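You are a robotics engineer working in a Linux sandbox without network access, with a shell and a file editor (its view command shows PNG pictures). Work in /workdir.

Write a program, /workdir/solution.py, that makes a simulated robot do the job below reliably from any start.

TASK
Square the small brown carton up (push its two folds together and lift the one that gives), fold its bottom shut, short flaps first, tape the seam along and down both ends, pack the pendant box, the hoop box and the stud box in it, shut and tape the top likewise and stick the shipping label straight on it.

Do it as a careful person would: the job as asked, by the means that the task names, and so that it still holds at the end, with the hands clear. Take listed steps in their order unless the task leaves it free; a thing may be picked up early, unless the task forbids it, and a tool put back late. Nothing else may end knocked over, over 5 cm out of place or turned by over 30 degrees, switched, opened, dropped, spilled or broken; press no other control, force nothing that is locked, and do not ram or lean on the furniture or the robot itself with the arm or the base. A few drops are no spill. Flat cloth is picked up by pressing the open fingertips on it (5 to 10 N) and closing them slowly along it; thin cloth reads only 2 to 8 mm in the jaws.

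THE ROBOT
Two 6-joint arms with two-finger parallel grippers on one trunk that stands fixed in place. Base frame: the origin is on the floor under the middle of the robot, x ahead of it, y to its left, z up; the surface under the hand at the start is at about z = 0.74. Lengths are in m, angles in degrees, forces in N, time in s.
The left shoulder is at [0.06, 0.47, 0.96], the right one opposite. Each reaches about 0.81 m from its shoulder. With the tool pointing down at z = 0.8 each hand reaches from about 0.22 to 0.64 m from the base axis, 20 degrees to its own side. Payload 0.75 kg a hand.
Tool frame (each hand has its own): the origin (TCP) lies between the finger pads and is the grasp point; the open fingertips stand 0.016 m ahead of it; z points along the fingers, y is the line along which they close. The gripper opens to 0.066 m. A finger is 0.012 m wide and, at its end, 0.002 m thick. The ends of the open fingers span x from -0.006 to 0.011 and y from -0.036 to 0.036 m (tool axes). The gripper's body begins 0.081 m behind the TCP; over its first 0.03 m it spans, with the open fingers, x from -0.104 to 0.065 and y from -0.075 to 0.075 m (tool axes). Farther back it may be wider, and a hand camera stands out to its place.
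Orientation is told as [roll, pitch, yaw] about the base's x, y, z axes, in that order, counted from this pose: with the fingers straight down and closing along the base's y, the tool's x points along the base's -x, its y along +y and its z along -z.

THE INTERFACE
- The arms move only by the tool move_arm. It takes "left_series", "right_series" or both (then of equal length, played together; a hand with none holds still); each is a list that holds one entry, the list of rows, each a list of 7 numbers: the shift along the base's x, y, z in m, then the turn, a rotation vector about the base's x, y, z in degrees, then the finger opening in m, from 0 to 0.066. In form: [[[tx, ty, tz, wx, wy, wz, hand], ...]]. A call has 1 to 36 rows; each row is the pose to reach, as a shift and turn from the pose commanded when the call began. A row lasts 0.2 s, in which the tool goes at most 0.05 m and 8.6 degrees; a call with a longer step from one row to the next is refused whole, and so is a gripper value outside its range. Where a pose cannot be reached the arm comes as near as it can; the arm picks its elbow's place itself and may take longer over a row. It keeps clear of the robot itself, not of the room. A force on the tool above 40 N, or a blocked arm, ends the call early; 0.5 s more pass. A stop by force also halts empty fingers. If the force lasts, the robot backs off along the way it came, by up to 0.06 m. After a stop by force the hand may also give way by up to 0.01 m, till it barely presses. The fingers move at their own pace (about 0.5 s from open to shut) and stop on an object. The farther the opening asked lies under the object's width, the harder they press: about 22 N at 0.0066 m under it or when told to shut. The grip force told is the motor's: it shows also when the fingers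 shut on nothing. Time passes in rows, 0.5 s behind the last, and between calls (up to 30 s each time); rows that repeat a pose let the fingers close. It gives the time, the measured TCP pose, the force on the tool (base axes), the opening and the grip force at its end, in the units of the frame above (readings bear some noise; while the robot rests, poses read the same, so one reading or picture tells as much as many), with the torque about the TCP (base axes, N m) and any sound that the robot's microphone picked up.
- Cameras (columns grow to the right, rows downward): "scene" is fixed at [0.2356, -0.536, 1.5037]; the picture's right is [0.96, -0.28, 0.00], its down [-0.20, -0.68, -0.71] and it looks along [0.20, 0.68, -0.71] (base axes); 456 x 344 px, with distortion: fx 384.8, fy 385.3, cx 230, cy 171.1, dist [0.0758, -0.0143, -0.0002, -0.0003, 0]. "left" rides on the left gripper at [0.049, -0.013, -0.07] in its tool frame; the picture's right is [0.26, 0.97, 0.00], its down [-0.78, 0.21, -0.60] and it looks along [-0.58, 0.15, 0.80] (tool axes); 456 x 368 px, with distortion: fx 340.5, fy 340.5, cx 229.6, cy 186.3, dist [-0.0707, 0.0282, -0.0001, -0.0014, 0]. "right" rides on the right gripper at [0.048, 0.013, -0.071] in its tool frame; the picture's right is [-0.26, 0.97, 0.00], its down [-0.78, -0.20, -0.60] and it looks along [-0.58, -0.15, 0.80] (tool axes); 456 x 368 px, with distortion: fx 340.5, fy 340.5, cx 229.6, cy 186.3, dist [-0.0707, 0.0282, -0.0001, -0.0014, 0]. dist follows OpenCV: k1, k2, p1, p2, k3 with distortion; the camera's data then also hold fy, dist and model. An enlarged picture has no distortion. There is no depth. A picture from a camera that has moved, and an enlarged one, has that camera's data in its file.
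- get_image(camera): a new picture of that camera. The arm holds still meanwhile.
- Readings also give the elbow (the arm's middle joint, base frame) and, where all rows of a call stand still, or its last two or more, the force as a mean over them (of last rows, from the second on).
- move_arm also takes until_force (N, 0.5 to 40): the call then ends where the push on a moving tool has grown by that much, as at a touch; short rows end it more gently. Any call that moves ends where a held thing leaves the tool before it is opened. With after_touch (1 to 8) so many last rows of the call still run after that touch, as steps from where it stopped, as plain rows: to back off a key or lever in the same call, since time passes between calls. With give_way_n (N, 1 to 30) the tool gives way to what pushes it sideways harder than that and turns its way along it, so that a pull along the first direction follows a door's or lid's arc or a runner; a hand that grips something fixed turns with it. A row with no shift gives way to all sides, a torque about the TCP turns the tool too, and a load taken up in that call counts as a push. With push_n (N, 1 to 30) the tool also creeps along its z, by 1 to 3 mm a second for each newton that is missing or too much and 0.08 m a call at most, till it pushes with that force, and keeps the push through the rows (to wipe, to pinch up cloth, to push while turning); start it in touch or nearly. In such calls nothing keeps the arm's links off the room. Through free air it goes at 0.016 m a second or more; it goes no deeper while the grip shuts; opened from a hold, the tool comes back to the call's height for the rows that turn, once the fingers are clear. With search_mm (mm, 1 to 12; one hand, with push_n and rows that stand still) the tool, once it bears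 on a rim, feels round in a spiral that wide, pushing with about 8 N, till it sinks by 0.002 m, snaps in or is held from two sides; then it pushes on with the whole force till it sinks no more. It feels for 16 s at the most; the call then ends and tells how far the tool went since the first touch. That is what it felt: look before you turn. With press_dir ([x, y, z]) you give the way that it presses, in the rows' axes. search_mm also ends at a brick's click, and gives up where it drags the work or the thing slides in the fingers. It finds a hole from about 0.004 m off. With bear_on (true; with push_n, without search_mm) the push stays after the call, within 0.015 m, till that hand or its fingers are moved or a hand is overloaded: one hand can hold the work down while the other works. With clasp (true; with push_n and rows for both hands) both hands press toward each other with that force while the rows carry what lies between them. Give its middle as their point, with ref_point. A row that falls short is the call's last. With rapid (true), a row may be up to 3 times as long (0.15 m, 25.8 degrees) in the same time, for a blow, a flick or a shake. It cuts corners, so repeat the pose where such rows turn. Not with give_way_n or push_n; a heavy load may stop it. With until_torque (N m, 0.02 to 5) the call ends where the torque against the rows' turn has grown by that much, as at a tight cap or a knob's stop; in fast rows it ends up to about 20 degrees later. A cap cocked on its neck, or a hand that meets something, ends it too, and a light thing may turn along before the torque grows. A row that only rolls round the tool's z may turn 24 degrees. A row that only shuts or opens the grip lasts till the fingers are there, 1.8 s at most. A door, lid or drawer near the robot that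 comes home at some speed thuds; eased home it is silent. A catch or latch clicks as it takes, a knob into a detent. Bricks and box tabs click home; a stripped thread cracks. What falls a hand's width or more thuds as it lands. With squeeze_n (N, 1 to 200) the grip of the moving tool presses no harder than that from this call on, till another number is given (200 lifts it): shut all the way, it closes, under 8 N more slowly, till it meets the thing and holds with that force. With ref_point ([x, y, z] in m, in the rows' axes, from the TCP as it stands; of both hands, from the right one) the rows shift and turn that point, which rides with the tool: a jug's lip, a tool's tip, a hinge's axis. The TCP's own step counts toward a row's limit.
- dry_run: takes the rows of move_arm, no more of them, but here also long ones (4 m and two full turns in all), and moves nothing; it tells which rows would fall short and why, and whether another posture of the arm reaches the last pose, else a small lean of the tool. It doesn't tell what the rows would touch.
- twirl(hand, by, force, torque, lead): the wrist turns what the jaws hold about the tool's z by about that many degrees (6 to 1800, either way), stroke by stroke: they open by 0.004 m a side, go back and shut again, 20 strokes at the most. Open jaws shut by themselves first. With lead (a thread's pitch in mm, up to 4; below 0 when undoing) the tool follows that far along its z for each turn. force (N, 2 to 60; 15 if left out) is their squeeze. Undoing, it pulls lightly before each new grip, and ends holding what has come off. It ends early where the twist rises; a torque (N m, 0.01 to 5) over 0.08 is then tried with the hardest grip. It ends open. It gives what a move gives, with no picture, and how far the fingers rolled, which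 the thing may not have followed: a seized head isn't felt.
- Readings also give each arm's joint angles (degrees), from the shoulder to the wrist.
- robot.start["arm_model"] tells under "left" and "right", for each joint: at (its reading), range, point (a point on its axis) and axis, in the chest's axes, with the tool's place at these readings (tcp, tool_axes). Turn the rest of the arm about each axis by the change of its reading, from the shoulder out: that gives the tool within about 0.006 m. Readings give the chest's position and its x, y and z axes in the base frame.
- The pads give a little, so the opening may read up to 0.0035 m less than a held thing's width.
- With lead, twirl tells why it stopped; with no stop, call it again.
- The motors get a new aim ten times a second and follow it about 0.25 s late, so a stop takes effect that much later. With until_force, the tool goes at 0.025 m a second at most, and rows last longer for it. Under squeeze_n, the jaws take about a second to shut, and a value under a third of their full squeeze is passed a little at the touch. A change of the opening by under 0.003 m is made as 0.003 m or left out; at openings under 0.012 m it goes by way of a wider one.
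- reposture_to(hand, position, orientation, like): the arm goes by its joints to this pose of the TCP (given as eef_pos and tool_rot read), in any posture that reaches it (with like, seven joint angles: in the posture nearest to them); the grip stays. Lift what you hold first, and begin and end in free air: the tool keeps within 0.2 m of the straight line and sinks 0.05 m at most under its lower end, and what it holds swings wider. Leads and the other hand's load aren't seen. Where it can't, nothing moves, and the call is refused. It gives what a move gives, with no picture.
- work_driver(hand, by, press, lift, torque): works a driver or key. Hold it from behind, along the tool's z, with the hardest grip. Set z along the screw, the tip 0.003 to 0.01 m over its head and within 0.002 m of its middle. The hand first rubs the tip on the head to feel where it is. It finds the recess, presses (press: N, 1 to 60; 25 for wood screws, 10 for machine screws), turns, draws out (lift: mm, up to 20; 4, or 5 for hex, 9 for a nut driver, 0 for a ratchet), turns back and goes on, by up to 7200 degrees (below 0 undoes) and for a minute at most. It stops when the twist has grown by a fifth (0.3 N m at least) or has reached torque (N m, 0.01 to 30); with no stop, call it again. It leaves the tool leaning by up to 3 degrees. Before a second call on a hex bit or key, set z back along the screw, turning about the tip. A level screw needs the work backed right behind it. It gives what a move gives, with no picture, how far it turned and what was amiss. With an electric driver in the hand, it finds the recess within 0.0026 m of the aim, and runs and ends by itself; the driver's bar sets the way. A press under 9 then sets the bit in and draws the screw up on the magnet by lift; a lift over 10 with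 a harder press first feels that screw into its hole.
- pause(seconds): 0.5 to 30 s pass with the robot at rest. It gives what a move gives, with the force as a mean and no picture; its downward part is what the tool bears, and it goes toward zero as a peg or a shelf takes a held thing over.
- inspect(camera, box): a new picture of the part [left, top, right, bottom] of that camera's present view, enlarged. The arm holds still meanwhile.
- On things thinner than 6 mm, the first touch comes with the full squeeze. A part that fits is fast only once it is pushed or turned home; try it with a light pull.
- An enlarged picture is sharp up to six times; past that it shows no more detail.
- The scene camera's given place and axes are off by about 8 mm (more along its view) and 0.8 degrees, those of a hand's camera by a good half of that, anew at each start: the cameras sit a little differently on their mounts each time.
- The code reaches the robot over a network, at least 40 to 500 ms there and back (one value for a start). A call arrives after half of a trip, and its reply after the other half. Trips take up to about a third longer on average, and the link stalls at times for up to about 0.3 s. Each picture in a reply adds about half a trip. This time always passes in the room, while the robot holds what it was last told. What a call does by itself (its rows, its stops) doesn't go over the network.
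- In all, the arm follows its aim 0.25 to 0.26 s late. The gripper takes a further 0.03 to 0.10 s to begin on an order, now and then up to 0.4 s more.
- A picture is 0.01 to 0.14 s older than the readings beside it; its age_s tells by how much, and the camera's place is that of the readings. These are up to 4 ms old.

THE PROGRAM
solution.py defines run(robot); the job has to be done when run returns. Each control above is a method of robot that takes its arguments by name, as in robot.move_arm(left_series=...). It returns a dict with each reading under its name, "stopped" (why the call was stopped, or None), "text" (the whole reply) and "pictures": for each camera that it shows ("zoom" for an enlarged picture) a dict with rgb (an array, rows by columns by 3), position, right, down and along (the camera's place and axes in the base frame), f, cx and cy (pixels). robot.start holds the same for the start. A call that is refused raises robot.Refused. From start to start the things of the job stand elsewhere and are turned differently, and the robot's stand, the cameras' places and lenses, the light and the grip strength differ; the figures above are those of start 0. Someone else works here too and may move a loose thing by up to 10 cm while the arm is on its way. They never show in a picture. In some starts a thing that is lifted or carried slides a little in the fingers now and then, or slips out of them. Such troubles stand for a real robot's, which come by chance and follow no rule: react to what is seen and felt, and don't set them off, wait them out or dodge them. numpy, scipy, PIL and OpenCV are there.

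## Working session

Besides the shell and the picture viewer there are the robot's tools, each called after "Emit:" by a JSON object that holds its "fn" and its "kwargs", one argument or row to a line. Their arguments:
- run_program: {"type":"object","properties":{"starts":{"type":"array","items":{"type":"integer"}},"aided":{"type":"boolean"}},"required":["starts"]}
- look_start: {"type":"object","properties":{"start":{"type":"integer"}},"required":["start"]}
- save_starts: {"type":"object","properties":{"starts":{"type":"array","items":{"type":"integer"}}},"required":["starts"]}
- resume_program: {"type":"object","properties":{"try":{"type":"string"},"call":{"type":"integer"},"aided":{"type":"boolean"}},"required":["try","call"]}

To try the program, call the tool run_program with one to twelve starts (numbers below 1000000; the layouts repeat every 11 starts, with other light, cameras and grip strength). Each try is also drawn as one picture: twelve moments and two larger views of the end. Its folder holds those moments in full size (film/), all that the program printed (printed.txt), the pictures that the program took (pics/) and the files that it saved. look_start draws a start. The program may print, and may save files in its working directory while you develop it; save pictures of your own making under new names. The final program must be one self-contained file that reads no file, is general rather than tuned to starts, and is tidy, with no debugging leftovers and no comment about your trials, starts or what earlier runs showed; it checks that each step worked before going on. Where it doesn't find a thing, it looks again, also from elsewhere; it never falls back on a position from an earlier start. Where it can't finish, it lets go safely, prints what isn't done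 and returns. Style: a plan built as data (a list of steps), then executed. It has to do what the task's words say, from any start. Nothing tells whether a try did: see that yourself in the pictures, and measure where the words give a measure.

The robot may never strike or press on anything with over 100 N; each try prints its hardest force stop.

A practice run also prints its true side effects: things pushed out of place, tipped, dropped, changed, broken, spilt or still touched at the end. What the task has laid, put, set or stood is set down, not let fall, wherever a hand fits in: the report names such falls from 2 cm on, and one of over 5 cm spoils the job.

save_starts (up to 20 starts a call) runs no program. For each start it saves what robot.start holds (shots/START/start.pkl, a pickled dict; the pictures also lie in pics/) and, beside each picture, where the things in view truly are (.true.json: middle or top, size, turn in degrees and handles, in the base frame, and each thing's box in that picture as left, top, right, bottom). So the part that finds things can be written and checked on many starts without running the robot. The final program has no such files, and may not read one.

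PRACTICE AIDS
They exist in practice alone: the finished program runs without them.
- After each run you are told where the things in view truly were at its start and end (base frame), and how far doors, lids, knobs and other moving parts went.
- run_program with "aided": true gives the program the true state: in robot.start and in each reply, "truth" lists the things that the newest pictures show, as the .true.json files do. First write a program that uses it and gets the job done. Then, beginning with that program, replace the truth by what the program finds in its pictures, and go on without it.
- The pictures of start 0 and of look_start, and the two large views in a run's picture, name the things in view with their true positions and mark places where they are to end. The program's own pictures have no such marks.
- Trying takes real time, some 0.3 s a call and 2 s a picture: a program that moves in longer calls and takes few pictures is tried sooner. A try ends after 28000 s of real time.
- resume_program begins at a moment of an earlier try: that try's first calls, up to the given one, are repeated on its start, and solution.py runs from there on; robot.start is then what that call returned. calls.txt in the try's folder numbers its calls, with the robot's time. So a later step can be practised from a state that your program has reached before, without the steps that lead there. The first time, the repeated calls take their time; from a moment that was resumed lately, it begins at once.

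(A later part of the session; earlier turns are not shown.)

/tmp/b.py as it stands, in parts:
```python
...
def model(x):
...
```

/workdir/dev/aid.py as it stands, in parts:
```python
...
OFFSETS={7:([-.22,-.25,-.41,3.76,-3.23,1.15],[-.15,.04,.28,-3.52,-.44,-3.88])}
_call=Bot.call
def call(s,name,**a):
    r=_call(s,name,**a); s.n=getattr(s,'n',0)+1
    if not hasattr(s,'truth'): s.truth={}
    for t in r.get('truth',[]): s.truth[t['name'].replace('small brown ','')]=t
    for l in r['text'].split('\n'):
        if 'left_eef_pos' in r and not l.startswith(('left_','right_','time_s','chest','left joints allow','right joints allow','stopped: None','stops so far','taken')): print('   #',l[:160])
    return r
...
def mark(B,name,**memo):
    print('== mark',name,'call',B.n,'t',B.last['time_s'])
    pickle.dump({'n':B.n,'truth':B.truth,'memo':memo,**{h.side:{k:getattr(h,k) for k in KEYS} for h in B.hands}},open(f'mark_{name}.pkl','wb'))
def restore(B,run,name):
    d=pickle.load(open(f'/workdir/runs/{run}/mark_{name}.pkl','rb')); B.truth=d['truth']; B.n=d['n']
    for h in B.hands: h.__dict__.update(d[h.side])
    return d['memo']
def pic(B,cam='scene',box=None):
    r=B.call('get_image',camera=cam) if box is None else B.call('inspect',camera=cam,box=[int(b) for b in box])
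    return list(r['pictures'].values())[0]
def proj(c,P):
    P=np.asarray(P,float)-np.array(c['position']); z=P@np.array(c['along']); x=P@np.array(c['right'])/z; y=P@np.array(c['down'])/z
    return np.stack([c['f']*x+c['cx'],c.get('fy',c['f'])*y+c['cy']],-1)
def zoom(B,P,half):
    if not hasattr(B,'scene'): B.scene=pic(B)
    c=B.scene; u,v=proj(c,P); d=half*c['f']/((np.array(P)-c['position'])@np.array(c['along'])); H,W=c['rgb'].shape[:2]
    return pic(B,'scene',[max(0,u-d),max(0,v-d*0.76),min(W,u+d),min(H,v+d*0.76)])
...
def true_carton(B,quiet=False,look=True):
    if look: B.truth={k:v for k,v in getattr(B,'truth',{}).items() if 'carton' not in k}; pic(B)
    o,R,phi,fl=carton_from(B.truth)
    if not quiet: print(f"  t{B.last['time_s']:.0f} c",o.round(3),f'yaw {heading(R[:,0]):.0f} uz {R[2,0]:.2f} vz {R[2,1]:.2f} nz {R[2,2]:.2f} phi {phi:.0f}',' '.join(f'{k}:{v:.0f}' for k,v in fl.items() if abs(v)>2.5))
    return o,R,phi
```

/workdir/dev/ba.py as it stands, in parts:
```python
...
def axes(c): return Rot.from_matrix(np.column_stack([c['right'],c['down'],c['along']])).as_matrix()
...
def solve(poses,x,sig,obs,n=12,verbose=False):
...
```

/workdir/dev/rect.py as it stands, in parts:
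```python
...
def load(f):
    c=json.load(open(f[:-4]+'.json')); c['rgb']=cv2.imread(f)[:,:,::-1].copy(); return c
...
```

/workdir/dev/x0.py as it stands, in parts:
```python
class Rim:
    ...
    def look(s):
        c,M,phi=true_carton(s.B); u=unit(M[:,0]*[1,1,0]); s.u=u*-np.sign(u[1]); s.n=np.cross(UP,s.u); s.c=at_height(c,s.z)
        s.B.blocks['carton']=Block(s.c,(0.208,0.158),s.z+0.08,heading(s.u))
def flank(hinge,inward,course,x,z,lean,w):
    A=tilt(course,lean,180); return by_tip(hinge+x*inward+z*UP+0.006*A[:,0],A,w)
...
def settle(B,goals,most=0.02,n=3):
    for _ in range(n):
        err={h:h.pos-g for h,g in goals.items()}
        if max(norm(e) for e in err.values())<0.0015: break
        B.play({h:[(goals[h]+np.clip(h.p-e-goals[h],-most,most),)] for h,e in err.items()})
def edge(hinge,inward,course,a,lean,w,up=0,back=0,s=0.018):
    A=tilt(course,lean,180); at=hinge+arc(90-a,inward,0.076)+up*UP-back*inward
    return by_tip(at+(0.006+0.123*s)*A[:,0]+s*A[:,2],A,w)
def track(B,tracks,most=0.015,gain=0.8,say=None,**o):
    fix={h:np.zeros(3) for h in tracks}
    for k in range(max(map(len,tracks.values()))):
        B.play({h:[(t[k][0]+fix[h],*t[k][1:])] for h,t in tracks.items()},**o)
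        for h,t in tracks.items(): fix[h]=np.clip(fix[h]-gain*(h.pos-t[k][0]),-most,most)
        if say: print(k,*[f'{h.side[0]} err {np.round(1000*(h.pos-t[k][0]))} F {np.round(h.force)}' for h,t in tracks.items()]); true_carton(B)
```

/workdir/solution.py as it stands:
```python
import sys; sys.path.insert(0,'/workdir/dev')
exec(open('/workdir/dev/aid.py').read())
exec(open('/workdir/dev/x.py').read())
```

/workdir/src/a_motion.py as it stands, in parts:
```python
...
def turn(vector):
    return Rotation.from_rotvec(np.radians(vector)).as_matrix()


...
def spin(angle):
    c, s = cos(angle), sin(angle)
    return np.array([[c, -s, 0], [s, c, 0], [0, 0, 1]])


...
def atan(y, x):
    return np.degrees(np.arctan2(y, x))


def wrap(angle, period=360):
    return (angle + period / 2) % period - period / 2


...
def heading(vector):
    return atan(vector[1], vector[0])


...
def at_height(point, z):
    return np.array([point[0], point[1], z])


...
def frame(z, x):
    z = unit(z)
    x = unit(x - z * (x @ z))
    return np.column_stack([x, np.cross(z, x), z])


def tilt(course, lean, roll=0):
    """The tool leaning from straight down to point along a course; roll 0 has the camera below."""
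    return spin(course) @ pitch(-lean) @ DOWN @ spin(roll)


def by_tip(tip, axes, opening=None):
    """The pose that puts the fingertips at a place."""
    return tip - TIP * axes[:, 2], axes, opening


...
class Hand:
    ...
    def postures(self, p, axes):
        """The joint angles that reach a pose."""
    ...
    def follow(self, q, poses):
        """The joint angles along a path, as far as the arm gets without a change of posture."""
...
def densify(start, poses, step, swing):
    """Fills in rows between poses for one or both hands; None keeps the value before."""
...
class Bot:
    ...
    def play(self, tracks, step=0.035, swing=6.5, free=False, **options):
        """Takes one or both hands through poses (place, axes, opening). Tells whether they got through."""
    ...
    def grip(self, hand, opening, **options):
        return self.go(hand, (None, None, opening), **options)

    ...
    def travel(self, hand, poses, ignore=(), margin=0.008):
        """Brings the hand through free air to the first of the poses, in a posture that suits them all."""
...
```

View /workdir/pics/m.png

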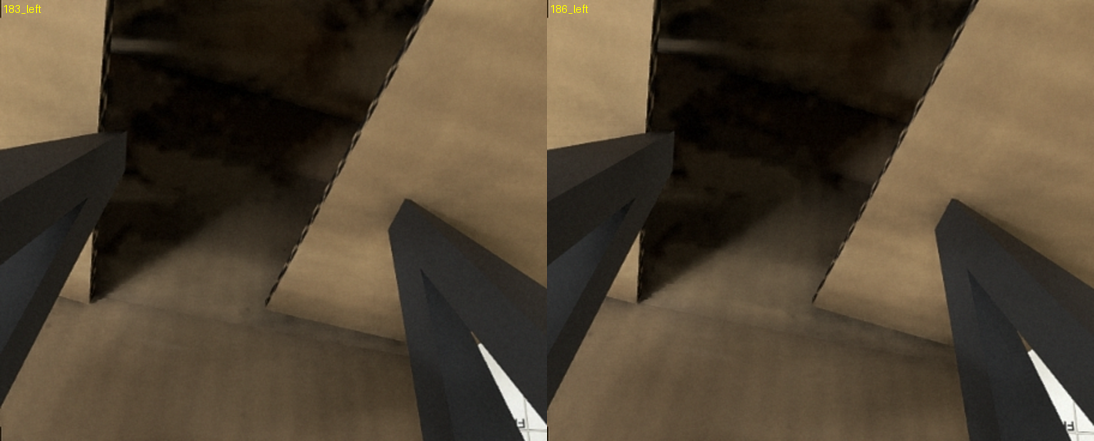

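```bash
cd /workdir; cat dev/ba.py; cat /tmp/b.py; cat runs/043_start7/solution.py; cat runs/048_start7/pics/183_left.json | tr -d ' \n'
```

```text
import sys; sys.path.insert(0,'/workdir/dev')
from st import *
from scipy.sparse.csgraph import connected_components
from scipy.sparse import coo_matrix
def axes(c): return Rot.from_matrix(np.column_stack([c['right'],c['down'],c['along']])).as_matrix()
def rays(c,uv):
    Km=np.array([[c['f'],0,c['cx']],[0,c.get('fy',c['f']),c['cy']],[0,0,1]])
    x=cv2.undistortPoints(np.asarray(uv,float).reshape(-1,1,2),Km,np.array(c.get('dist',[0.]*5),float))[:,0]
    d=np.c_[x,np.ones(len(x))]; return d/np.linalg.norm(d,axis=1,keepdims=True)
sift=cv2.SIFT_create(contrastThreshold=0.02,enable_precise_upscale=True)
def feats(c,hand):
    g=cv2.cvtColor(c['rgb'],cv2.COLOR_RGB2GRAY); m=np.full(g.shape,255,np.uint8)
    if hand:
        dark=(cv2.blur(c['rgb'].max(2),(3,3))<62).astype(np.uint8); n,lab=cv2.connectedComponents(dark)
        k=set(lab[-1])|set(lab[150:,0])|set(lab[150:,-1]); k.discard(0); m[cv2.dilate(np.isin(lab,list(k)).astype(np.uint8),np.ones((13,13)))>0]=0
    kp,de=sift.detectAndCompute(g,m)
    if de is None or len(kp)<3: return np.zeros((0,3)),np.zeros((0,128),np.float32),np.zeros(0)
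    de=np.sqrt(de/de.sum(1,keepdims=True))
    return rays(c,[k.pt for k in kp]),de.astype(np.float32),np.array([k.size for k in kp])
def meet(o1,d1,o2,d2):
    b=(d1*d2).sum(1); w=o2-o1; s=((d1@w)-b*(d2@w))/(1-b*b+1e-9); t=b*s-d2@w
    P,Q=o1+s[:,None]*d1,o2+t[:,None]*d2; return (P+Q)/2,np.linalg.norm(P-Q,axis=1),s,t
def tracks(D):
    F=[feats(d['pic'],d['cam']!='scene') for d in D]; off=np.cumsum([0]+[len(f[0]) for f in F]); E=[]
    for i in range(len(D)):
        for j in range(i):
            if D[i]['cam']=='scene'==D[j]['cam'] or min(len(F[i][0]),len(F[j][0]))<8: continue
            S=F[i][1]@F[j][1].T; a=np.argsort(-S,1)[:,:2]; r=np.arange(len(S)); d=np.sqrt(np.maximum(2-2*S[r[:,None],a],0))
            k=np.flatnonzero((d[:,0]<0.8*d[:,1])&(S.argmax(0)[a[:,0]]==r)); m=a[k,0]
            if len(k)<8: continue
            ci,cj=D[i]['pic'],D[j]['pic']
            P,gap,s,t=meet(np.array(ci['position']),F[i][0][k]@axes(ci).T,np.array(cj['position']),F[j][0][m]@axes(cj).T)
            ok=gap<0.06; k,m=k[ok],m[ok]
            if len(k)<8: continue
            x,y=F[i][0][k],F[j][0][m]
            Em,inl=cv2.findEssentialMat(x[:,:2]/x[:,2:],y[:,:2]/y[:,2:],np.eye(3),cv2.RANSAC,0.99,0.002)
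            if inl is None or inl.sum()<8: continue
            inl=inl.ravel()>0; E+=list(zip(off[i]+k[inl],off[j]+m[inl]))
    E=np.array(E); n,lab=connected_components(coo_matrix((np.ones(len(E)),E.T),shape=(off[-1],)*2),directed=False)
    view=np.repeat(np.arange(len(D)),np.diff(off)); ray=np.vstack([f[0] for f in F])
    keep=np.bincount(lab)[lab]>=3; key=lab*1000+view; u,inv,cnt=np.unique(key,return_inverse=True,return_counts=True); keep&=cnt[inv]==1
    keep&=np.bincount(lab,keep)[lab]>=3
    return view[keep],np.unique(lab[keep],return_inverse=True)[1],ray[keep]
def resid(O,A,view,tr,ray,w):
    d=np.einsum('nij,nj->ni',A[view],ray); o=O[view]; M=(np.eye(3)-d[:,:,None]*d[:,None,:])*w[:,None,None]
    H=np.zeros((tr.max()+1,3,3)); b=np.zeros((tr.max()+1,3)); np.add.at(H,tr,M); np.add.at(b,tr,np.einsum('nij,nj->ni',M,o))
    P=np.linalg.solve(H+1e-9*np.eye(3),b[...,None])[...,0]; v=np.einsum('nji,nj->ni',A[view],P[tr]-o)
    return (v[:,:2]/np.maximum(v[:,2:],0.03)-ray[:,:2]/ray[:,2:])*340,P
def solve(poses,x,sig,obs,n=12,verbose=False):
    w=np.ones(len(obs[0]))
    for it in range(n):
        e,P=resid(*poses(x),*obs,w); r=np.linalg.norm(e,axis=1); c=max(0.7,1.2*np.median(r)); w=1/(1+(r/c)**2)**(1 if it<4 else 2)+1e-6
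        e,P=resid(*poses(x),*obs,w); sw=np.sqrt(w)[:,None]
        J=np.stack([((resid(*poses(x+np.eye(len(x))[k]*sig[k]*1e-3),*obs,w)[0]-e)*sw).ravel()*1e3 for k in range(len(x))],1)
        H=J.T@J/c**2+np.eye(len(x)); x=x-sig*np.linalg.solve(H,J.T@(e*sw).ravel()/c**2+x/sig)
        if verbose: print(it,np.median(r).round(2),(r<1.5).mean().round(2))
    e,P=resid(*poses(x),*obs,w); r=np.linalg.norm(e,axis=1)
    return x,r,P,sig*np.sqrt(np.diag(np.linalg.inv(H)))
if __name__=='__main__':
    run=sys.argv[1]; D=pickle.load(open(f'/workdir/runs/{run}/data.pkl','rb'))[1:]
    obs=tracks(D); print(len(obs[0]),obs[1].max(),np.bincount(obs[0])); pickle.dump(obs,open(f'/tmp/obs_{run}.pkl','wb'))
import sys; sys.path.insert(0,'/workdir/dev')
from ba import *
run=sys.argv[1]; D=pickle.load(open(f'/workdir/runs/{run}/data.pkl','rb'))[1:]; obs=pickle.load(open(f'/tmp/obs_{run}.pkl','rb'))
S=pickle.load(open(f'/workdir/shots/{run.split("start")[1]}/start.pkl','rb')); K={s:Kin(S,s) for s in ('left','right')}
O0=np.array([d['pic']['position'] for d in D]); A0=np.array([axes(d['pic']) for d in D])
def model(x):
    O,A=O0.copy(),A0.copy()
    for i,d in enumerate(D):
        if d['cam']=='scene': O[i]+=x[:3]; A[i]=rv(x[3:6])@A[i]; continue
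        y=x[6:24] if d['cam']=='left' else x[24:42]; k=K[d['cam']]; q=d[d['cam']][2]
        p,R,P,Ax=k.fk(q,True); pts=np.vstack([(P[1]+P[2])/2,(P[2]+P[4])/2,(P[4]+p)/2]); first=[1,2,5]
        tq=np.array([sum(m*Ax[j]@np.cross(c-P[j],-UP) for c,m,f in zip(pts,(8,8,8),first) if j<=f) for j in range(6)])
        p1,R1=k.fk(q+y[:6]+y[12:18]*tq); M=R1@R.T
        O[i]=p1+M@(O[i]-p)+R1@y[6:9]; A[i]=R1@rv(y[9:12])@R.T@A[i]
    return O,A
for cs in (1e-4,1.):
    s1=np.r_[[2.]*6,[0.003]*3,[0.4]*3,[cs]*6]; sig=np.r_[[0.006]*3,[0.6]*3,s1,s1]
    x,r,P,sd=solve(model,np.zeros(42),sig,obs,14); print('median',np.median(r),(r<1.5).mean()); print(x[:6],'\n',x[6:24].reshape(3,6),'\n',x[24:].reshape(3,6),'\nsd',sd[6:24].reshape(3,6))
    print([round(np.median(r[obs[0]==i]),1) for i in range(len(D)) if (obs[0]==i).any()])
pickle.dump((x,model(x)),open('/tmp/fit.pkl','wb'))
import sys,time; sys.path.insert(0,'/workdir/dev')
from st import *
def run(robot):
    B=Bot(robot); L,R=B.L,B.R; begin(B); park(B); D=[]; rng=np.random.default_rng(1)
    def shot(cam,box=None):
        c=B.pic(cam,box); D.append(dict(cam=cam,pic=c,truth=dict(B.truth),**{h.side:(h.pos,h.rot,h.q,h.width) for h in (L,R)}))
    shot('scene'); B.scene=D[0]['pic']
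    for x in (0,152,304):
        for y in (0,115,230): shot('scene',[x,y,x+152,y+114])
    for h in (L,R):
        sg=1 if h is L else -1; n=0; home=h.qd
        while n<18:
            eye=np.array([rng.uniform(0.22,0.45),sg*rng.uniform(-0.08,0.35),rng.uniform(1.0,1.15)])
            tg=np.array([0.5,0.06,0.78])+rng.normal(size=3)*[0.04,0.05,0]
            a=rng.uniform(0,6.28); p,Q=campose(h.side,eye,tg,[np.cos(a),np.sin(a),-0.3])
            q,e=h.kin.ik(p,Q,h.qd+rng.normal(size=6)*[0,0,0,60,20,40],80)
            if e>1e-3 or q[4]<15 or abs(q[3])>140 or abs(q[5])>160 or q[4]>115 or q[2]<25: continue
            P=np.array([h.kin.fk(h.qd+(q-h.qd)*k/12)[0] for k in range(13)])
            if P[:,2].min()<0.92 or P[:,0].max()>0.52 or P[:,0].min()<0.2 or (P[:,1]*sg).min()<-0.15 or abs(P[:,1]).max()>0.5: continue
            B.joints(h,[q],free=True); shot(h.side); n+=1
        B.joints(h,[home],free=True)
    pickle.dump(D,open('data.pkl','wb'))
{"position":[0.307,0.0309,0.982],"right":[0.0153,0.9977,0.0655],"down":[0.7227,-0.0563,0.6889],"along":[0.691,0.0368,-0.7219],"f":340.5,"cx":229.6,"cy":186.3,"fy":340.5,"dist":[-0.0707,0.0282,-0.0001,-0.0014,0],"model":"radial","age_s":0.051}
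```

```bash
cd /workdir; ls /tmp/obs* /tmp/fit.pkl; cp /tmp/b.py dev/b_old.py; cat > /tmp/c.py <<'EOF'
import sys,json; sys.argv=['x','043_start7']
src=open('/tmp/b.py').read().replace('for cs in (1e-4,1.)','for cs in (1e-4,)').replace("    print([round","    #")
exec(src)
y=x[6:24]; k=K['left']
c=json.load(open('/workdir/runs/048_start7/pics/183_left.json')); im=cv2.imread('/workdir/runs/048_start7/pics/183_left.png')
m=pickle.load(open('/workdir/runs/046_start7/mark_held.pkl','rb'))
A=axes(c); C,Rc=CAM['left']; Rt=A@Rot.from_matrix(Rc).as_matrix().T; p=np.array(c['position'])-Rt@C
q,e=k.ik(p,Rt,m['left']['q'],80); print(q,e)
p,R=k.fk(q); p1,R1=k.fk(q+y[:6]); print(p,p1)
O=p1+R1@R.T@(np.array(c['position'])-p)+R1@y[6:9]; A1=R1@rv(y[9:12])@R.T@A
c1=dict(c,position=O,right=A1[:,0],down=A1[:,1],along=A1[:,2])
im=cv2.resize(im,None,fx=2,fy=2)
def line(a,b,col): 
    P=proj(c1,np.linspace(a,b,12))*2+0.5; cv2.polylines(im,[P.astype(np.int32)],False,col,1)
for s in (-1,1): line(p1+R1@[-0.006,s*0.033,0.016],p1+R1@[0.005,s*0.033,0.016],(0,255,0))
for n,t in m['truth'].items():
    if n in('carton left bottom flap','carton right bottom flap'):
        pv,ce,ax=[np.array(t[k]) for k in('pivot','centre','axis')]; print(n,pv,ce,ax); e=2*ce-pv+0.002*UP; line(e-0.073*ax,e+0.073*ax,(0,0,255))
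O,A=model(x); outs=[]
for i,d in enumerate(D):
    if d['cam']!='scene' and i%6==0 or i==4:
        ci=dict(d['pic'],position=O[i],right=A[i][:,0],down=A[i][:,1],along=A[i][:,2]); t=[]
        for (cx,cy,z,hx,hy) in ((0.549,0.082,0.774,0.045,0.0275),(0.563,-0.05,0.815,0.045,0.03)):
            g=np.stack(np.meshgrid(np.linspace(cx-.06,cx+.06,121),np.linspace(cy+.045,cy-.045,91)),-1); uv=proj(ci,np.dstack([g,np.full(g.shape[:2],z)])).astype(np.float32)
            o=cv2.remap(d['pic']['rgb'][...,::-1].copy(),uv[...,0],uv[...,1],cv2.INTER_LINEAR); cv2.rectangle(o,(60-int(hx*1e3),45-int(hy*1e3)),(60+int(hx*1e3),45+int(hy*1e3)),(0,0,255)); t.append(o)
        outs.append(np.hstack(t))
o=np.vstack(outs); o=cv2.resize(o,None,fx=im.shape[0]/o.shape[0],fy=im.shape[0]/o.shape[0])
cv2.imwrite('/workdir/pics/m.png',np.hstack([im,o[:im.shape[0]]]))
EOF
python3 /tmp/c.py
```

```text
/tmp/fit.pkl
/tmp/obs_043_start7.pkl
median 0.5403616619745844 0.6941964285714286
[-0.005  -0.0074 -0.0067  1.2112  0.1502 -0.9225] 
 [[-0.2246 -0.2521 -0.4075  3.7647 -3.2308  1.1494]
 [ 0.005   0.0016  0.0062 -0.016  -0.2496 -0.1413]
 [ 0.      0.      0.     -0.     -0.     -0.    ]] 
 [[-0.1521  0.0441  0.2841 -3.5192 -0.4404 -3.8759]
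 [ 0.0019 -0.0008 -0.0004  0.201  -0.1627 -0.2004]
 [ 0.     -0.     -0.      0.      0.     -0.    ]] 
sd [[0.0175 0.0517 0.0269 0.0142 0.0158 0.3899]
 [0.0002 0.0004 0.0003 0.0315 0.0282 0.3884]
 [0.0001 0.0001 0.0001 0.0001 0.0001 0.0001]]
[57.8884 38.3164 59.6997 -7.9983 81.5631 42.9625] 4.817187238041331e-06
[0.3658 0.0342 0.9188] [0.3634 0.0175 0.9224]
carton left bottom flap [0.357 0.121 0.903] [0.345 0.085 0.903] [ 0.95 -0.3   0.  ]
carton right bottom flap [ 0.305 -0.075  0.903] [ 0.316 -0.039  0.906] [-0.95  0.3   0.  ]
```

View /workdir/pics/m.png

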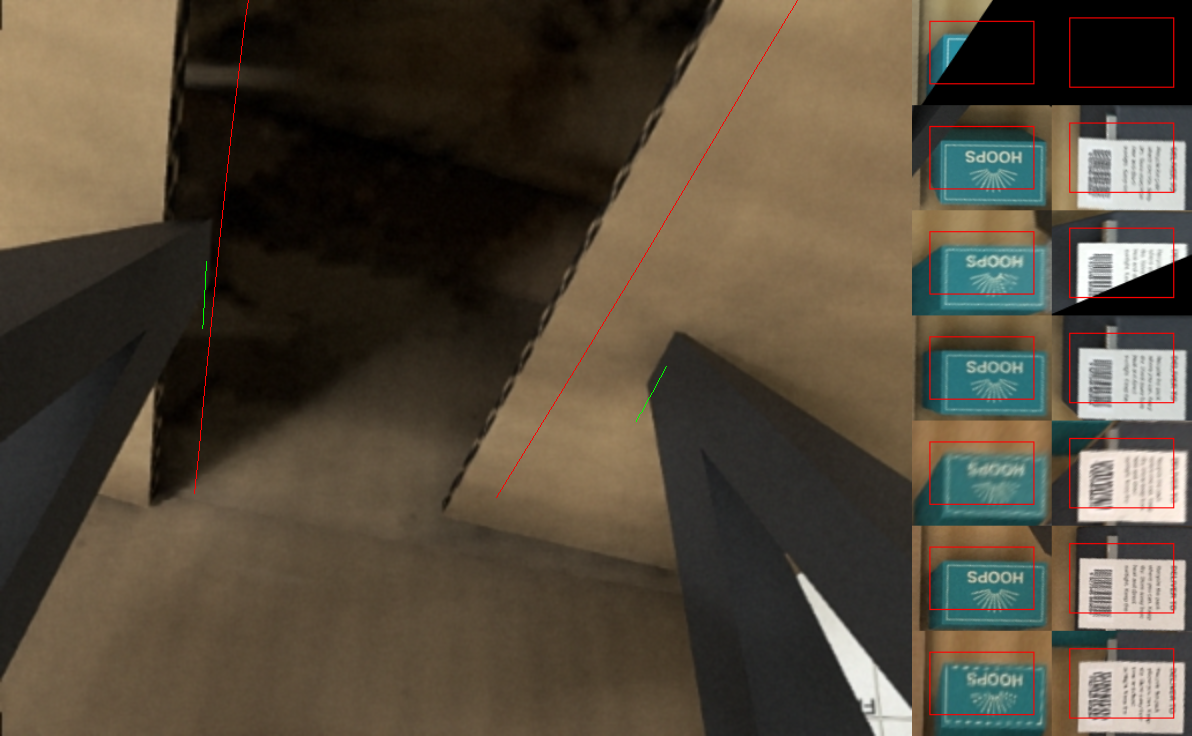

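```bash
cd /workdir; cat > /tmp/d.py <<'EOF'
import sys,json,time; sys.argv=['x','043_start7']
src=open('/tmp/b.py').read(); exec(src[:src.index('for cs in')])
print(len(obs[0]),obs[1].max())
def model2(x):
    O,A=model(x[:42])
    for i,d in enumerate(D):
        if d['cam']=='scene': continue
        y=x[42:47] if d['cam']=='left' else x[47:52]; s=np.array([0.06,0.47 if d['cam']=='left' else -0.47,0.96]); M=rv([y[3],y[4],0])
        O[i]=s+M@(O[i]-s)+y[:3]; A[i]=M@A[i]
    return O,A
def shifts(O,A):
    "where the hoop box's and the label's texture lies"
    out=[]
    for (cx,cy,z,hx,hy) in ((0.549,0.082,0.774,0.045,0.0275),(0.563,-0.05,0.815,0.045,0.03),(0.413,-0.146,0.774,.04,.04)):
        m=good&(abs(P[:,0]-cx)<hx+0.012)&(abs(P[:,1]-cy)<hy+0.012)&(abs(P[:,2]-z)<0.015)
        out.append((m.sum(),np.round(1000*(np.median(P[m],0)-[cx,cy,z]),1)))
    return out
for cs,bs in ((1e-4,1e-4),(1e-4,1),(1,1)):
    s1=np.r_[[2.]*6,[0.003]*3,[0.4]*3,[cs]*6]; b=bs*np.r_[[0.006]*3,0.6,0.6]; sig=np.r_[[0.006]*3,[0.6]*3,s1,s1,b,b]
    x,r,P,sd=solve(model2,np.zeros(52),sig,obs,12); print('median',np.median(r),(r<1.5).mean()); print(x[:6],'\n',x[6:24].reshape(3,6),'\n',x[24:42].reshape(3,6),'\n',x[42:].reshape(2,5))
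    good=np.bincount(obs[1],r<1.5)>=4; print(shifts(*model2(x)))
Ob,Ab=model2(x); hv=[i for i,d in enumerate(D) if d['cam']!='scene']
def model3(z):
    O,A=Ob.copy(),Ab.copy(); z=z.reshape(-1,6); O[hv]+=z[:,:3]; A[hv]=Rot.from_rotvec(np.radians(z[:,3:])).as_matrix()@A[hv]; return O,A
z,r,P,sd=solve(model3,np.zeros(6*len(hv)),np.tile([.003]*3+[.5]*3,len(hv)),obs,8); print('free',np.median(r),(r<1.5).mean()); z=z.reshape(-1,6); print(np.sqrt((z**2).mean(0))*[1e3,1e3,1e3,1,1,1])
EOF
time python3 /tmp/d.py
```

```text
5824 950
median 0.5431229663485211 0.6948832417582418
[-0.0049 -0.0072 -0.0064  1.1956  0.1618 -0.9236] 
 [[-0.2257 -0.2479 -0.4098  3.7658 -3.2304  1.1464]
 [ 0.005   0.0016  0.0062 -0.0203 -0.25   -0.1419]
 [ 0.      0.      0.     -0.     -0.     -0.    ]] 
 [[-0.1529  0.0481  0.2833 -3.5193 -0.4401 -3.8778]
 [ 0.002  -0.0008 -0.0004  0.202  -0.163  -0.2001]
 [ 0.      0.     -0.      0.      0.     -0.    ]] 
 [[-0.  0.  0. -0. -0.]
 [ 0. -0. -0. -0.  0.]]
[(np.int64(47), array([9.9, 0.6, 0.8])), (np.int64(71), array([ 7.2, -6.8,  1.9])), (np.int64(33), array([ 13.3, -20.1,   0.9]))]
median 0.47873280381953986 0.7058722527472527
[-0.0027 -0.0025 -0.005   0.7903  0.0793 -0.3583] 
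 [[-0.5125  0.4206 -0.608   3.7749 -3.2412  1.2688]
 [ 0.0048  0.002   0.0058  0.1065 -0.2383 -0.1461]
 [ 0.      0.      0.     -0.     -0.     -0.    ]] 
 [[ 0.3763 -0.3092  0.3628 -3.4976 -0.4587 -3.8352]
 [ 0.0021 -0.0008 -0.0005  0.1919 -0.1376 -0.2201]
 [ 0.      0.     -0.      0.     -0.      0.    ]] 
 [[-0.0015  0.002   0.0021 -0.5403  0.1643]
 [ 0.0042  0.0005  0.003  -0.7881  0.0574]]
[(np.int64(49), array([ 9.7,  3.7, -0.3])), (np.int64(71), array([ 9.8, -3. ,  1.5])), (np.int64(34), array([ 14.7, -16.9,   1.7]))]
median 0.464926462393041 0.7110233516483516
[-0.0033 -0.0021 -0.0046  0.7644  0.012  -0.3639] 
 [[-0.5687 -0.1564 -0.3129  3.7467 -3.2511  1.2508]
 [ 0.0048  0.0021  0.0054  0.12   -0.2386 -0.1208]
 [ 0.      0.0156 -0.0519 -0.2368 -0.1555 -0.0104]] 
 [[ 0.3823 -0.2775  0.4665 -3.4953 -0.434  -3.8273]
 [ 0.0021 -0.0008 -0.0006  0.1896 -0.1565 -0.212 ]
 [ 0.      0.003  -0.0307 -0.0021  0.025   0.0146]] 
 [[-0.0014  0.0013  0.0014 -0.3508  0.4035]
 [ 0.0047  0.0007  0.0033 -0.7957 -0.0397]]
[(np.int64(49), array([9.7, 3.7, 0.5])), (np.int64(71), array([10.2, -2.9,  2.1])), (np.int64(35), array([ 15.3, -16.9,   2.4]))]
free 0.39473736029447515 0.7166895604395604
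[0.6044 0.5744 0.6829 0.0715 0.0729 0.1057]
real	0m35.609s
user	0m40.111s
sys	0m0.172s
```

```bash
cd /workdir; cat > /tmp/e.py <<'EOF'
import sys,json; sys.argv=['x','043_start7']
src=open('/tmp/b.py').read(); exec(src[:src.index('for cs in')])
x,(O,A)=pickle.load(open('/tmp/fit.pkl','rb')); tr=D[-1]['truth']
def Rz2(a): return rv([0,0,a])
items=[('hoop box',0.774,.045,.0275),('stud box',0.774,.045,.0275),('pendant box',0.774,.045,.0275),('shipping label',0.815,.03,.045),('carton back top flap',0.753,.1,.038),('carton left bottom flap',0.75,.075,.038)]
rows=[]
for n,z,hx,hy in items:
    t=[v for k,v in tr.items() if k.endswith(n)][0]; c=np.r_[t['centre'][:2],z]; M=Rz2(t.get('yaw',90)); r=max(hx,hy)+0.025
    g=np.stack(np.meshgrid(np.linspace(-r,r,200),np.linspace(r,-r,200)),-1); G=c+np.dstack([g,np.zeros(g.shape[:2])]); cand=[]
    for i,d in enumerate(D):
        ci=dict(d['pic'],position=O[i],right=A[i][:,0],down=A[i][:,1],along=A[i][:,2]); uv=proj(ci,G).astype(np.float32); H,W=d['pic']['rgb'].shape[:2]
        f=((uv[...,0]>0)&(uv[...,0]<W)&(uv[...,1]>0)&(uv[...,1]<H)&((G-O[i])@A[i][:,2]>0.05)).mean()
        o=cv2.remap(d['pic']['rgb'][...,::-1].copy(),uv[...,0],uv[...,1],cv2.INTER_LINEAR); cand.append((f*(o.max(2)>60).mean(),d['cam'],o))
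    ims=[]
    for cam in ('scene','left','right'):
        o=max([k for k in cand if k[1]==cam],key=lambda k:k[0])[2]
        C=np.array([c+M@[sx*hx,sy*hy,0] for sx,sy in((1,1),(1,-1),(-1,-1),(-1,1))])
        for Q,col in ((C,(0,0,255)),(C@Rz2(-1.46).T+[0.008,0,0],(0,255,0))):
            p=(Q-c)[:,:2]*[1,-1]/r*99.5+99.5; cv2.polylines(o,[np.round(p*8).astype(np.int32)],True,col,1,cv2.LINE_AA,3)
        ims.append(o)
    rows.append(np.vstack(ims))
cv2.imwrite('/workdir/pics/m.png',np.hstack(rows))
EOF
python3 /tmp/e.py
```

```text
(no output)
```

View /workdir/pics/m.png

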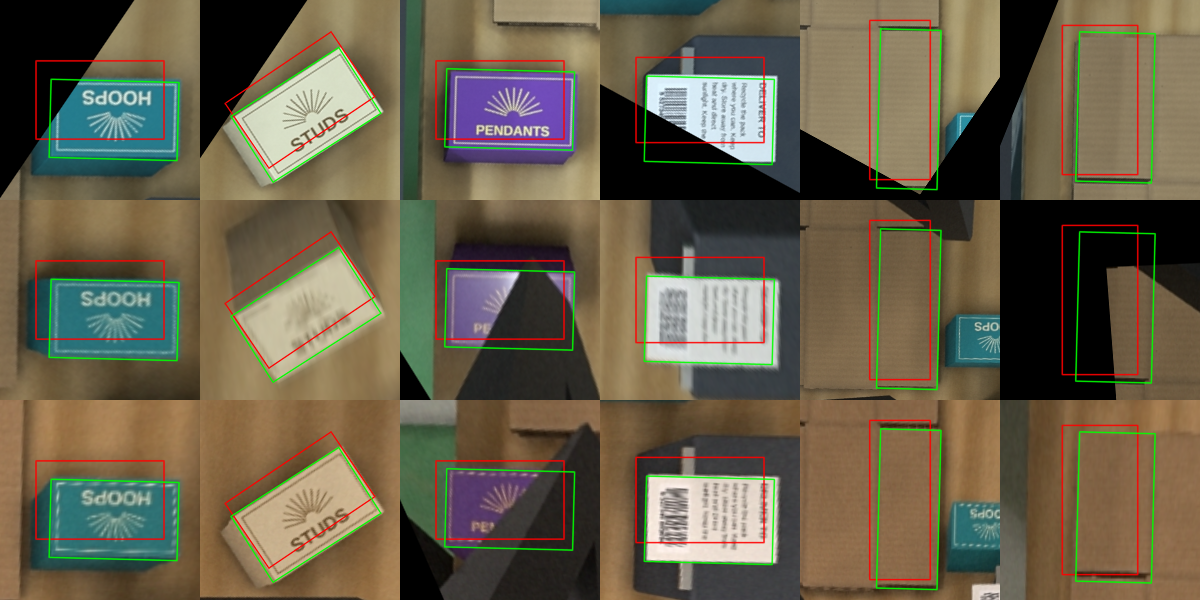

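```bash
cd /workdir
python3 - <<'EOF'
s=open('/workdir/dev/aid.py').read()
s=s.replace("""s.truth[t['name'].replace('small brown ','')]=t
""","""s.truth[t['name'].replace('small brown ','')]=to_kin(t)
""").replace("_call=Bot.call\n","""GAUGE=[-1.46,np.array([0.008,0,0])]
def to_kin(t):
    t=dict(t); M=spin(GAUGE[0])
    for k in ('centre','top','pivot','handles'):
        if k in t: t[k]=np.array(t[k])@M.T+GAUGE[1]
    if 'axis' in t: t['axis']=M@t['axis']
    if 'yaw' in t: t['yaw']+=GAUGE[0]
    return t
_call=Bot.call
""")
open('/workdir/dev/aid.py','w').write(s)
EOF
cat > dev/x.py <<'EOF'
exec(open('/workdir/dev/x0.py').read())
def run(robot):
    B=Bot(robot); L,R=B.hands; restore(B,'044_start7','short')
    K=Rim(B,0.9035)
    F=lambda h,*a: flank(K.c+h.sign*-0.102*K.u,h.sign*K.u,heading(h.sign*K.u),*a,0.04)
    B.play({h:[F(h,0.05,-0.002,60)] for h in B.hands},step=0.006,swing=3)
    settle(B,{h:h.p for h in B.hands})
    B.go(L,F(L,0.045,0.025,66),F(L,0.03,0.05,70),step=0.012); B.fly(L,F(L,0.0,0.11,70)); K.look()
    def V(a,up=0,side=0.048): 
        A=frame(-UP+0.2*K.n,-K.n); return by_tip(K.c-0.067*K.u+arc(90-a,K.u,0.067)+side*K.n+(up+0.002)*UP,A,OPEN)
    T=[V(50,0.06,0.03),V(50,0.012),V(50),V(60),V(75),V(95)]
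    B.travel(L,T,ignore=['carton']); B.fly(L,T[1]); print(L)
    B.go(L,*T[2:],step=0.005); print(L,R); true_carton(B,1)
    B.go(R,F(R,0.04,0.02,66),F(R,0.0,0.05,70),step=0.012); B.fly(R,F(R,-0.05,0.09,75)); K.look()
    mark(B,'held'); pic(B,'left')
    E=lambda a,lean,*k: edge(K.c-0.077*K.n+0.004*UP+0.05*K.u,K.n,heading(K.n)+30,a,lean,0,*k)
    G=[E(0,88,0.03,0.04),E(0,88,0.02,0.01),E(0,88,0.003,0.01),E(22,88,-0.004),E(42,88,-0.005),E(58,82,-0.003),E(75,73),E(92,64),E(92,64)]
    B.travel(R,G,ignore=['carton']); B.fly(R,G[1]); B.go(R,*G[2:5],step=0.008); print(R,L); true_carton(B)
    if R.lag[2]>0.016: return
    B.fly(L,(L.p+0.105*UP-0.02*K.n,)); true_carton(B)
    track(B,{R:G[5:]},step=0.008,swing=3,say=1)
    K.look(); mark(B,'A')
    def V(a,off=0.007,up=0):
        A=frame(-UP+0.55*K.n,-K.n); return by_tip(K.c+0.077*K.n+(0.004+up)*UP+arc(90-a,-K.n,np.interp(a,[0,40],[0.06,0.055]))+arc(180-a,-K.n,off)-0.045*K.u,A,OPEN)
    T=[V(0,0.04,0.03),V(0,0.04),V(0,0.025),V(20,0.012),V(40),V(60,0.005),V(78,0.003),V(93,0.002),V(93,0.002)]
    B.fly(L,T[0]); B.fly(L,T[1]); print(L,L.q)
    track(B,{L:T[2:]},step=0.008,say=1,most=0.008)
    zoom(B,K.c+0.03*UP,0.22)
    B.go(L,V(70),V(50),V(35),V(35,0.01,0.05),step=0.015); true_carton(B)
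    B.go(R,E(70,73),E(50,80),E(35,85),E(35,85,0.02),step=0.015); B.fly(R,E(35,85,0.04,0.08)); B.fly(L,(L.p+[0,0.2,0],));  true_carton(B)
    zoom(B,K.c+0.03*UP,0.22)
    mark(B,'tent')
EOF
```

```text
(no output)
```

Emit:
{"fn": "resume_program", "kwargs": {
  "try": "044_start7",
  "call": 126,
  "aided": true
}}

```text
start 7: the program ran to its end; ended at 229 s after 62 calls; force stops 0; side effects: none; picture: runs/049_start7/film.png
truly, at the start (base frame, m): pendant box middle [0.26, -0.044, 0.757], turned 0.0 degrees; small brown carton inside top [0.33, 0.275, 0.818], turned -90.0 degrees; hoop box middle [0.549, 0.082, 0.757], turned -180.0 degrees; stud box middle [0.413, -0.146, 0.757], turned 34.0 degrees; shipping label middle [0.563, -0.05, 0.815], turned -90.0 degrees; small brown carton right wall middle [0.37, 0.1, 0.744], turned to 2.0 degrees (shut 90.0, open 0.0); small brown carton left wall middle [0.37, 0.3, 0.748], turned to 2.0 degrees (shut 90.0, open 0.0); small brown carton back wall middle [0.37, 0.125, 0.751], turned to 178.0 degrees (shut 90.0, open 0.0); small brown carton right bottom flap middle [0.29, 0.1, 0.744], turned to -0.0 degrees (shut 90.0, open 0.0); small brown carton left top flap middle [0.45, 0.3, 0.748], turned to 0.0 degrees (shut 90.0, open 0.0); small brown carton front top flap middle [0.454, 0.275, 0.742], turned to 0.0 degrees (shut 90.0, open 0.0); small brown carton back bottom flap middle [0.286, 0.125, 0.751], turned to 0.0 degrees (shut 90.0, open 0.0); small brown carton right top flap middle [0.45, 0.1, 0.744], turned to -0.0 degrees (shut 90.0, open 0.0); small brown carton left bottom flap middle [0.29, 0.3, 0.748], turned to 0.0 degrees (shut 90.0, open 0.0); small brown carton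 back top flap middle [0.454, 0.125, 0.751], turned to 0.0 degrees (shut 90.0, open 0.0); small brown carton front bottom flap middle [0.286, 0.275, 0.742], turned to 0.0 degrees (shut 90.0, open 0.0)
truly, at the end (base frame, m): small brown carton middle [0.262, 0.045, 0.861], turned -105.0 degrees; small brown carton inside top [0.336, 0.026, 0.901], turned -105.0 degrees; hoop box middle [0.549, 0.082, 0.757], turned -180.0 degrees; shipping label middle [0.563, -0.05, 0.815], turned -90.0 degrees; small brown carton front bottom flap middle [0.291, 0.037, 0.93], turned to 52.6 degrees (shut 90.0, open 0.0); small brown carton right bottom flap middle [0.321, -0.039, 0.904], turned to 88.3 degrees (shut 90.0, open 0.0); small brown carton back bottom flap middle [0.386, 0.006, 0.937], turned to 38.2 degrees (shut 90.0, open 0.0); small brown carton left bottom flap middle [0.35, 0.085, 0.904], turned to 88.7 degrees (shut 90.0, open 0.0); small brown carton right wall middle [0.31, -0.076, 0.861], turned to 87.6 degrees (shut 90.0, open 0.0); small brown carton front top flap middle [0.263, 0.045, 0.778], turned to 1.0 degrees (shut 90.0, open 0.0); small brown carton back wall middle [0.409, 0.001, 0.861], turned to 92.4 degrees (shut 90.0, open 0.0); small brown carton right top flap middle [0.31, -0.076, 0.782], turned to -0.0 degrees (shut 90.0, open 0.0); small brown carton left top flap middle [0.361, 0.121, 0.782], turned to 0.0 degrees (shut 90.0, open 0.0); small brown carton back top flap middle [0.409, 0.001, 0.778], turned to 0.3 degrees (shut 90.0, open 0.0); red tape gun middle [0.404, 0.504, 0.769], turned 10.0 degrees; leaflet middle [0.739, 0.28, 0.873], turned -90.0 degrees
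truly, parts that move: small brown carton right wall turns from 90 (shut) to 0 (open) degrees: 2 at the start, 2 to 87.6 on the way, 87.6 at the end; small brown carton left wall turns from 90 (shut) to 0 (open) degrees: 2 at the start, 2 to 87.6 on the way, 87.6 at the end; small brown carton back wall turns from 90 (shut) to 0 (open) degrees: 178 at the start, 92.4 to 178 on the way, 92.4 at the end; small brown carton right bottom flap turns from 90 (shut) to 0 (open) degrees: -0 at the start, -0 to 93.3 on the way, 88.3 at the end; small brown carton left top flap turns from 90 (shut) to 0 (open) degrees: 0 at the start, 0 to 0 on the way, 0 at the end; small brown carton front top flap turns from 90 (shut) to 0 (open) degrees: 0 at the start, -1.9 to 4.7 on the way, 1 at the end; small brown carton back bottom flap turns from 90 (shut) to 0 (open) degrees: 0 at the start, -0.5 to 71 on the way, 38.2 at the end; small brown carton right top flap turns from 90 (shut) to 0 (open) degrees: -0 at the start, -0 to -0 on the way, -0 at the end
0.019 0.974] lag [ 2  2 -3] F [ 0 -2  3] w 0.0660
l [0.385 0.003 0.922] lag [2 1 7] F [0 0 7] w 0.0660 r [ 0.325 -0.045  0.92 ] lag [1 4 8] F [ 1  1 -1] w 0.0400
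  t187 c [0.34  0.014 0.861] yaw -106 uz -0.00 vz -1.00 nz -0.00 phi 88 lB:92 rB:92
== mark held call 144 t 187.4
r [ 0.3   -0.023  0.975] lag [-3  3  8] F [-3  0  8] w 0.0000 l [0.386 0.003 0.92 ] lag [3 1 5] F [0 2 5] w 0.0660
  t199 c [0.341 0.014 0.861] yaw -106 uz -0.00 vz -1.00 nz -0.00 phi 87 fB:41 lB:93 rB:93
  t200 c [0.341 0.015 0.861] yaw -106 uz -0.00 vz -1.00 nz -0.00 phi 88 fB:42 lB:88 rB:83
0 r err [-5.  5. 17.] F [-3.  4.  5.]
  t202 c [0.346 0.015 0.861] yaw -106 uz -0.00 vz -1.00 nz -0.00 phi 87 bt:4 fB:47 lB:89 rB:84
1 r err [ 3. -1. -4.] F [0. 2. 5.]
  t204 c [0.343 0.013 0.863] yaw -106 uz -0.02 vz -1.00 nz 0.00 phi 87 bt:3 fB:81 lB:90 rB:89
2 r err [1. 2. 5.] F [-1. -2.  2.]
  t205 c [0.343 0.015 0.861] yaw -106 uz -0.00 vz -1.00 nz -0.00 phi 88 fB:90 lB:90 rB:90
3 r err [1. 2. 5.] F [ 2.  6. 11.]
  t206 c [0.343 0.015 0.861] yaw -106 uz -0.00 vz -1.00 nz -0.00 phi 88 fB:90 lB:90 rB:90
  t206 c [0.343 0.015 0.861] yaw -106 uz -0.00 vz -1.00 nz -0.00 phi 88 fB:90 lB:90 rB:90
== mark A call 163 t 206.4
l [0.461 0.033 0.973] lag [ 1  5 -9] F [ 7 -9  0] w 0.0660 [ 53.479  34.111  59.418 -19.003  64.166  42.406]
0 l err [-6. -6.  9.] F [  8. -11.   2.]
  t210 c [0.343 0.015 0.861] yaw -106 uz -0.00 vz -1.00 nz -0.00 phi 88 fB:90 lB:90 rB:90
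1 l err [ 1. -3.  9.] F [ 10. -13.   2.]
  t212 c [0.339 0.016 0.861] yaw -106 uz -0.00 vz -1.00 nz -0.00 phi 88 bB:15 fB:90 ft:3 lB:90 rB:90
2 l err [-1. -0. 11.] F [  8. -11.   3.]
  t214 c [0.339 0.017 0.861] yaw -106 uz -0.00 vz -1.00 nz 0.00 phi 88 bB:35 fB:90 ft:4 lB:90 rB:90
3 l err [ 9.  5. 12.] F [ 7. -8.  4.]
  t215 c [0.338 0.017 0.861] yaw -106 uz -0.00 vz -1.00 nz -0.00 phi 88 bB:48 fB:90 ft:4 lB:90 rB:90
4 l err [ 1. -0. 12.] F [2. 0. 9.]
  t217 c [0.338 0.017 0.861] yaw -106 uz -0.00 vz -1.00 nz -0.00 phi 88 bB:71 fB:90 ft:4 lB:90 rB:90
5 l err [ 6. -3. 25.] F [ 7. -4. 17.]
  t218 c [0.337 0.017 0.861] yaw -106 uz 0.00 vz -1.00 nz -0.00 phi 88 bB:71 fB:90 ft:4 lB:90 rB:90
6 l err [ 1.  1. 27.] F [ 7. -5. 13.]
  t219 c [0.337 0.017 0.861] yaw -106 uz 0.00 vz -1.00 nz -0.00 phi 88 bB:71 fB:90 ft:5 lB:90 rB:90
  t222 c [0.339 0.016 0.861] yaw -106 uz -0.00 vz -1.00 nz 0.00 phi 88 bB:39 fB:90 ft:3 lB:90 rB:90
  t228 c [0.344 0.014 0.861] yaw -106 uz -0.00 vz -1.00 nz -0.00 phi 88 bB:38 fB:53 lB:89 rB:88
== mark tent call 188 t 228.3
```

```bash
cd /workdir; cp dev/x.py dev/x049.py
cat >> dev/x0.py <<'EOF'
ROLLER=np.array([0.141,-0.05,0])
def graspG(tau): z=np.array([sin(tau),0,-cos(tau)]); return frame(z,np.cross(Y,z))
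def gun_axes(s,th):
    x=-UP*cos(th)-s*sin(th); y=-s*cos(th)+UP*sin(th); return np.column_stack([x,y,np.cross(x,y)])
def true_gun(B,guess):
    t=B.truth['red tape gun']; c=np.array(t['centre']); h=np.array(t['handles'][0])
    def res(x):
        R=turn(x)@guess
        return np.r_[(c+R@[-0.0934,-0.017,0]-h)/0.0005,(np.degrees(np.arccos(R[2,2]))-t['tilt'])/0.4,wrap(heading(R[:,0])-t['yaw'])*np.hypot(R[0,0],R[1,0])/0.5,x/4]
    return c,turn(least_squares(res,np.zeros(3),loss='soft_l1').x)@guess
def in_hand(B,h,Gt,cam='left'):
    B.truth.pop('red tape gun',0); pic(B,cam)
    c,G=true_gun(B,h.rot@Gt.T); t,Gt=G.T@(h.pos-c),G.T@h.rot
    print('  gun: tcp',t,'tau %.0f'%atan(Gt[0,2],-Gt[2,2]),'y',Gt[:,1],'roller',c+G@ROLLER,'w',h.width); return t,Gt
EOF
cat > dev/x.py <<'EOF'
exec(open('/workdir/dev/x0.py').read())
def run(robot):
    B=Bot(robot); L,R=B.hands; restore(B,'049_start7','tent')
    K=Rim(B,0.9035)
    A=tilt(heading(-K.u),75,180); P=lambda d,z=0: by_tip(at_height(K.c,0.83+z)+d*K.u,A,OPEN)
    T=[P(0.17,0.06),P(0.14),P(0.003),P(0.06)]
    B.travel(R,T,ignore=['carton']); B.fly(R,T[1]); B.go(R,*T[2:],step=0.012); K.look()
    t=B.truth['red tape gun']; c=np.array(t['centre']); G=spin(t['yaw']); Q=G@graspG(42); p=c+G@[-0.052,-0.017,-0.004]
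    T=[(p+0.14*UP,Q,OPEN),(p+0.05*UP,Q,0.05),(p,Q,0.05)]
    B.travel(L,T,margin=-0.01); print(L.q); B.fly(L,T[1]); B.go(L,T[2],step=0.01); print(L); pic(B,'left'); B.grip(L,0)
    B.go(L,(p+0.06*UP,),step=0.008); t,Gt=in_hand(B,L,graspG(50))
    B.go(L,(p+0.13*UP,),step=0.012); t,Gt=in_hand(B,L,Gt); print(L,L.q)
    def at(roller,th): G=gun_axes(-K.u,th); return roller+G@(t-ROLLER),G@Gt
    T=[at(K.c+0.125*K.u-0.04*UP,3),at(K.c+0.125*K.u+0.02*UP,10),at(K.c-0.115*K.u+0.02*UP,50),at(K.c-0.12*K.u-0.05*UP,60)]
    for q in L.postures(*T[0]): print(q,L.follow(q,densify([(*T[0],0)],[T],0.03,8)[0])[-1])
    mark(B,'gun',t=t,Gt=Gt)
EOF
```

```text
(no output)
```

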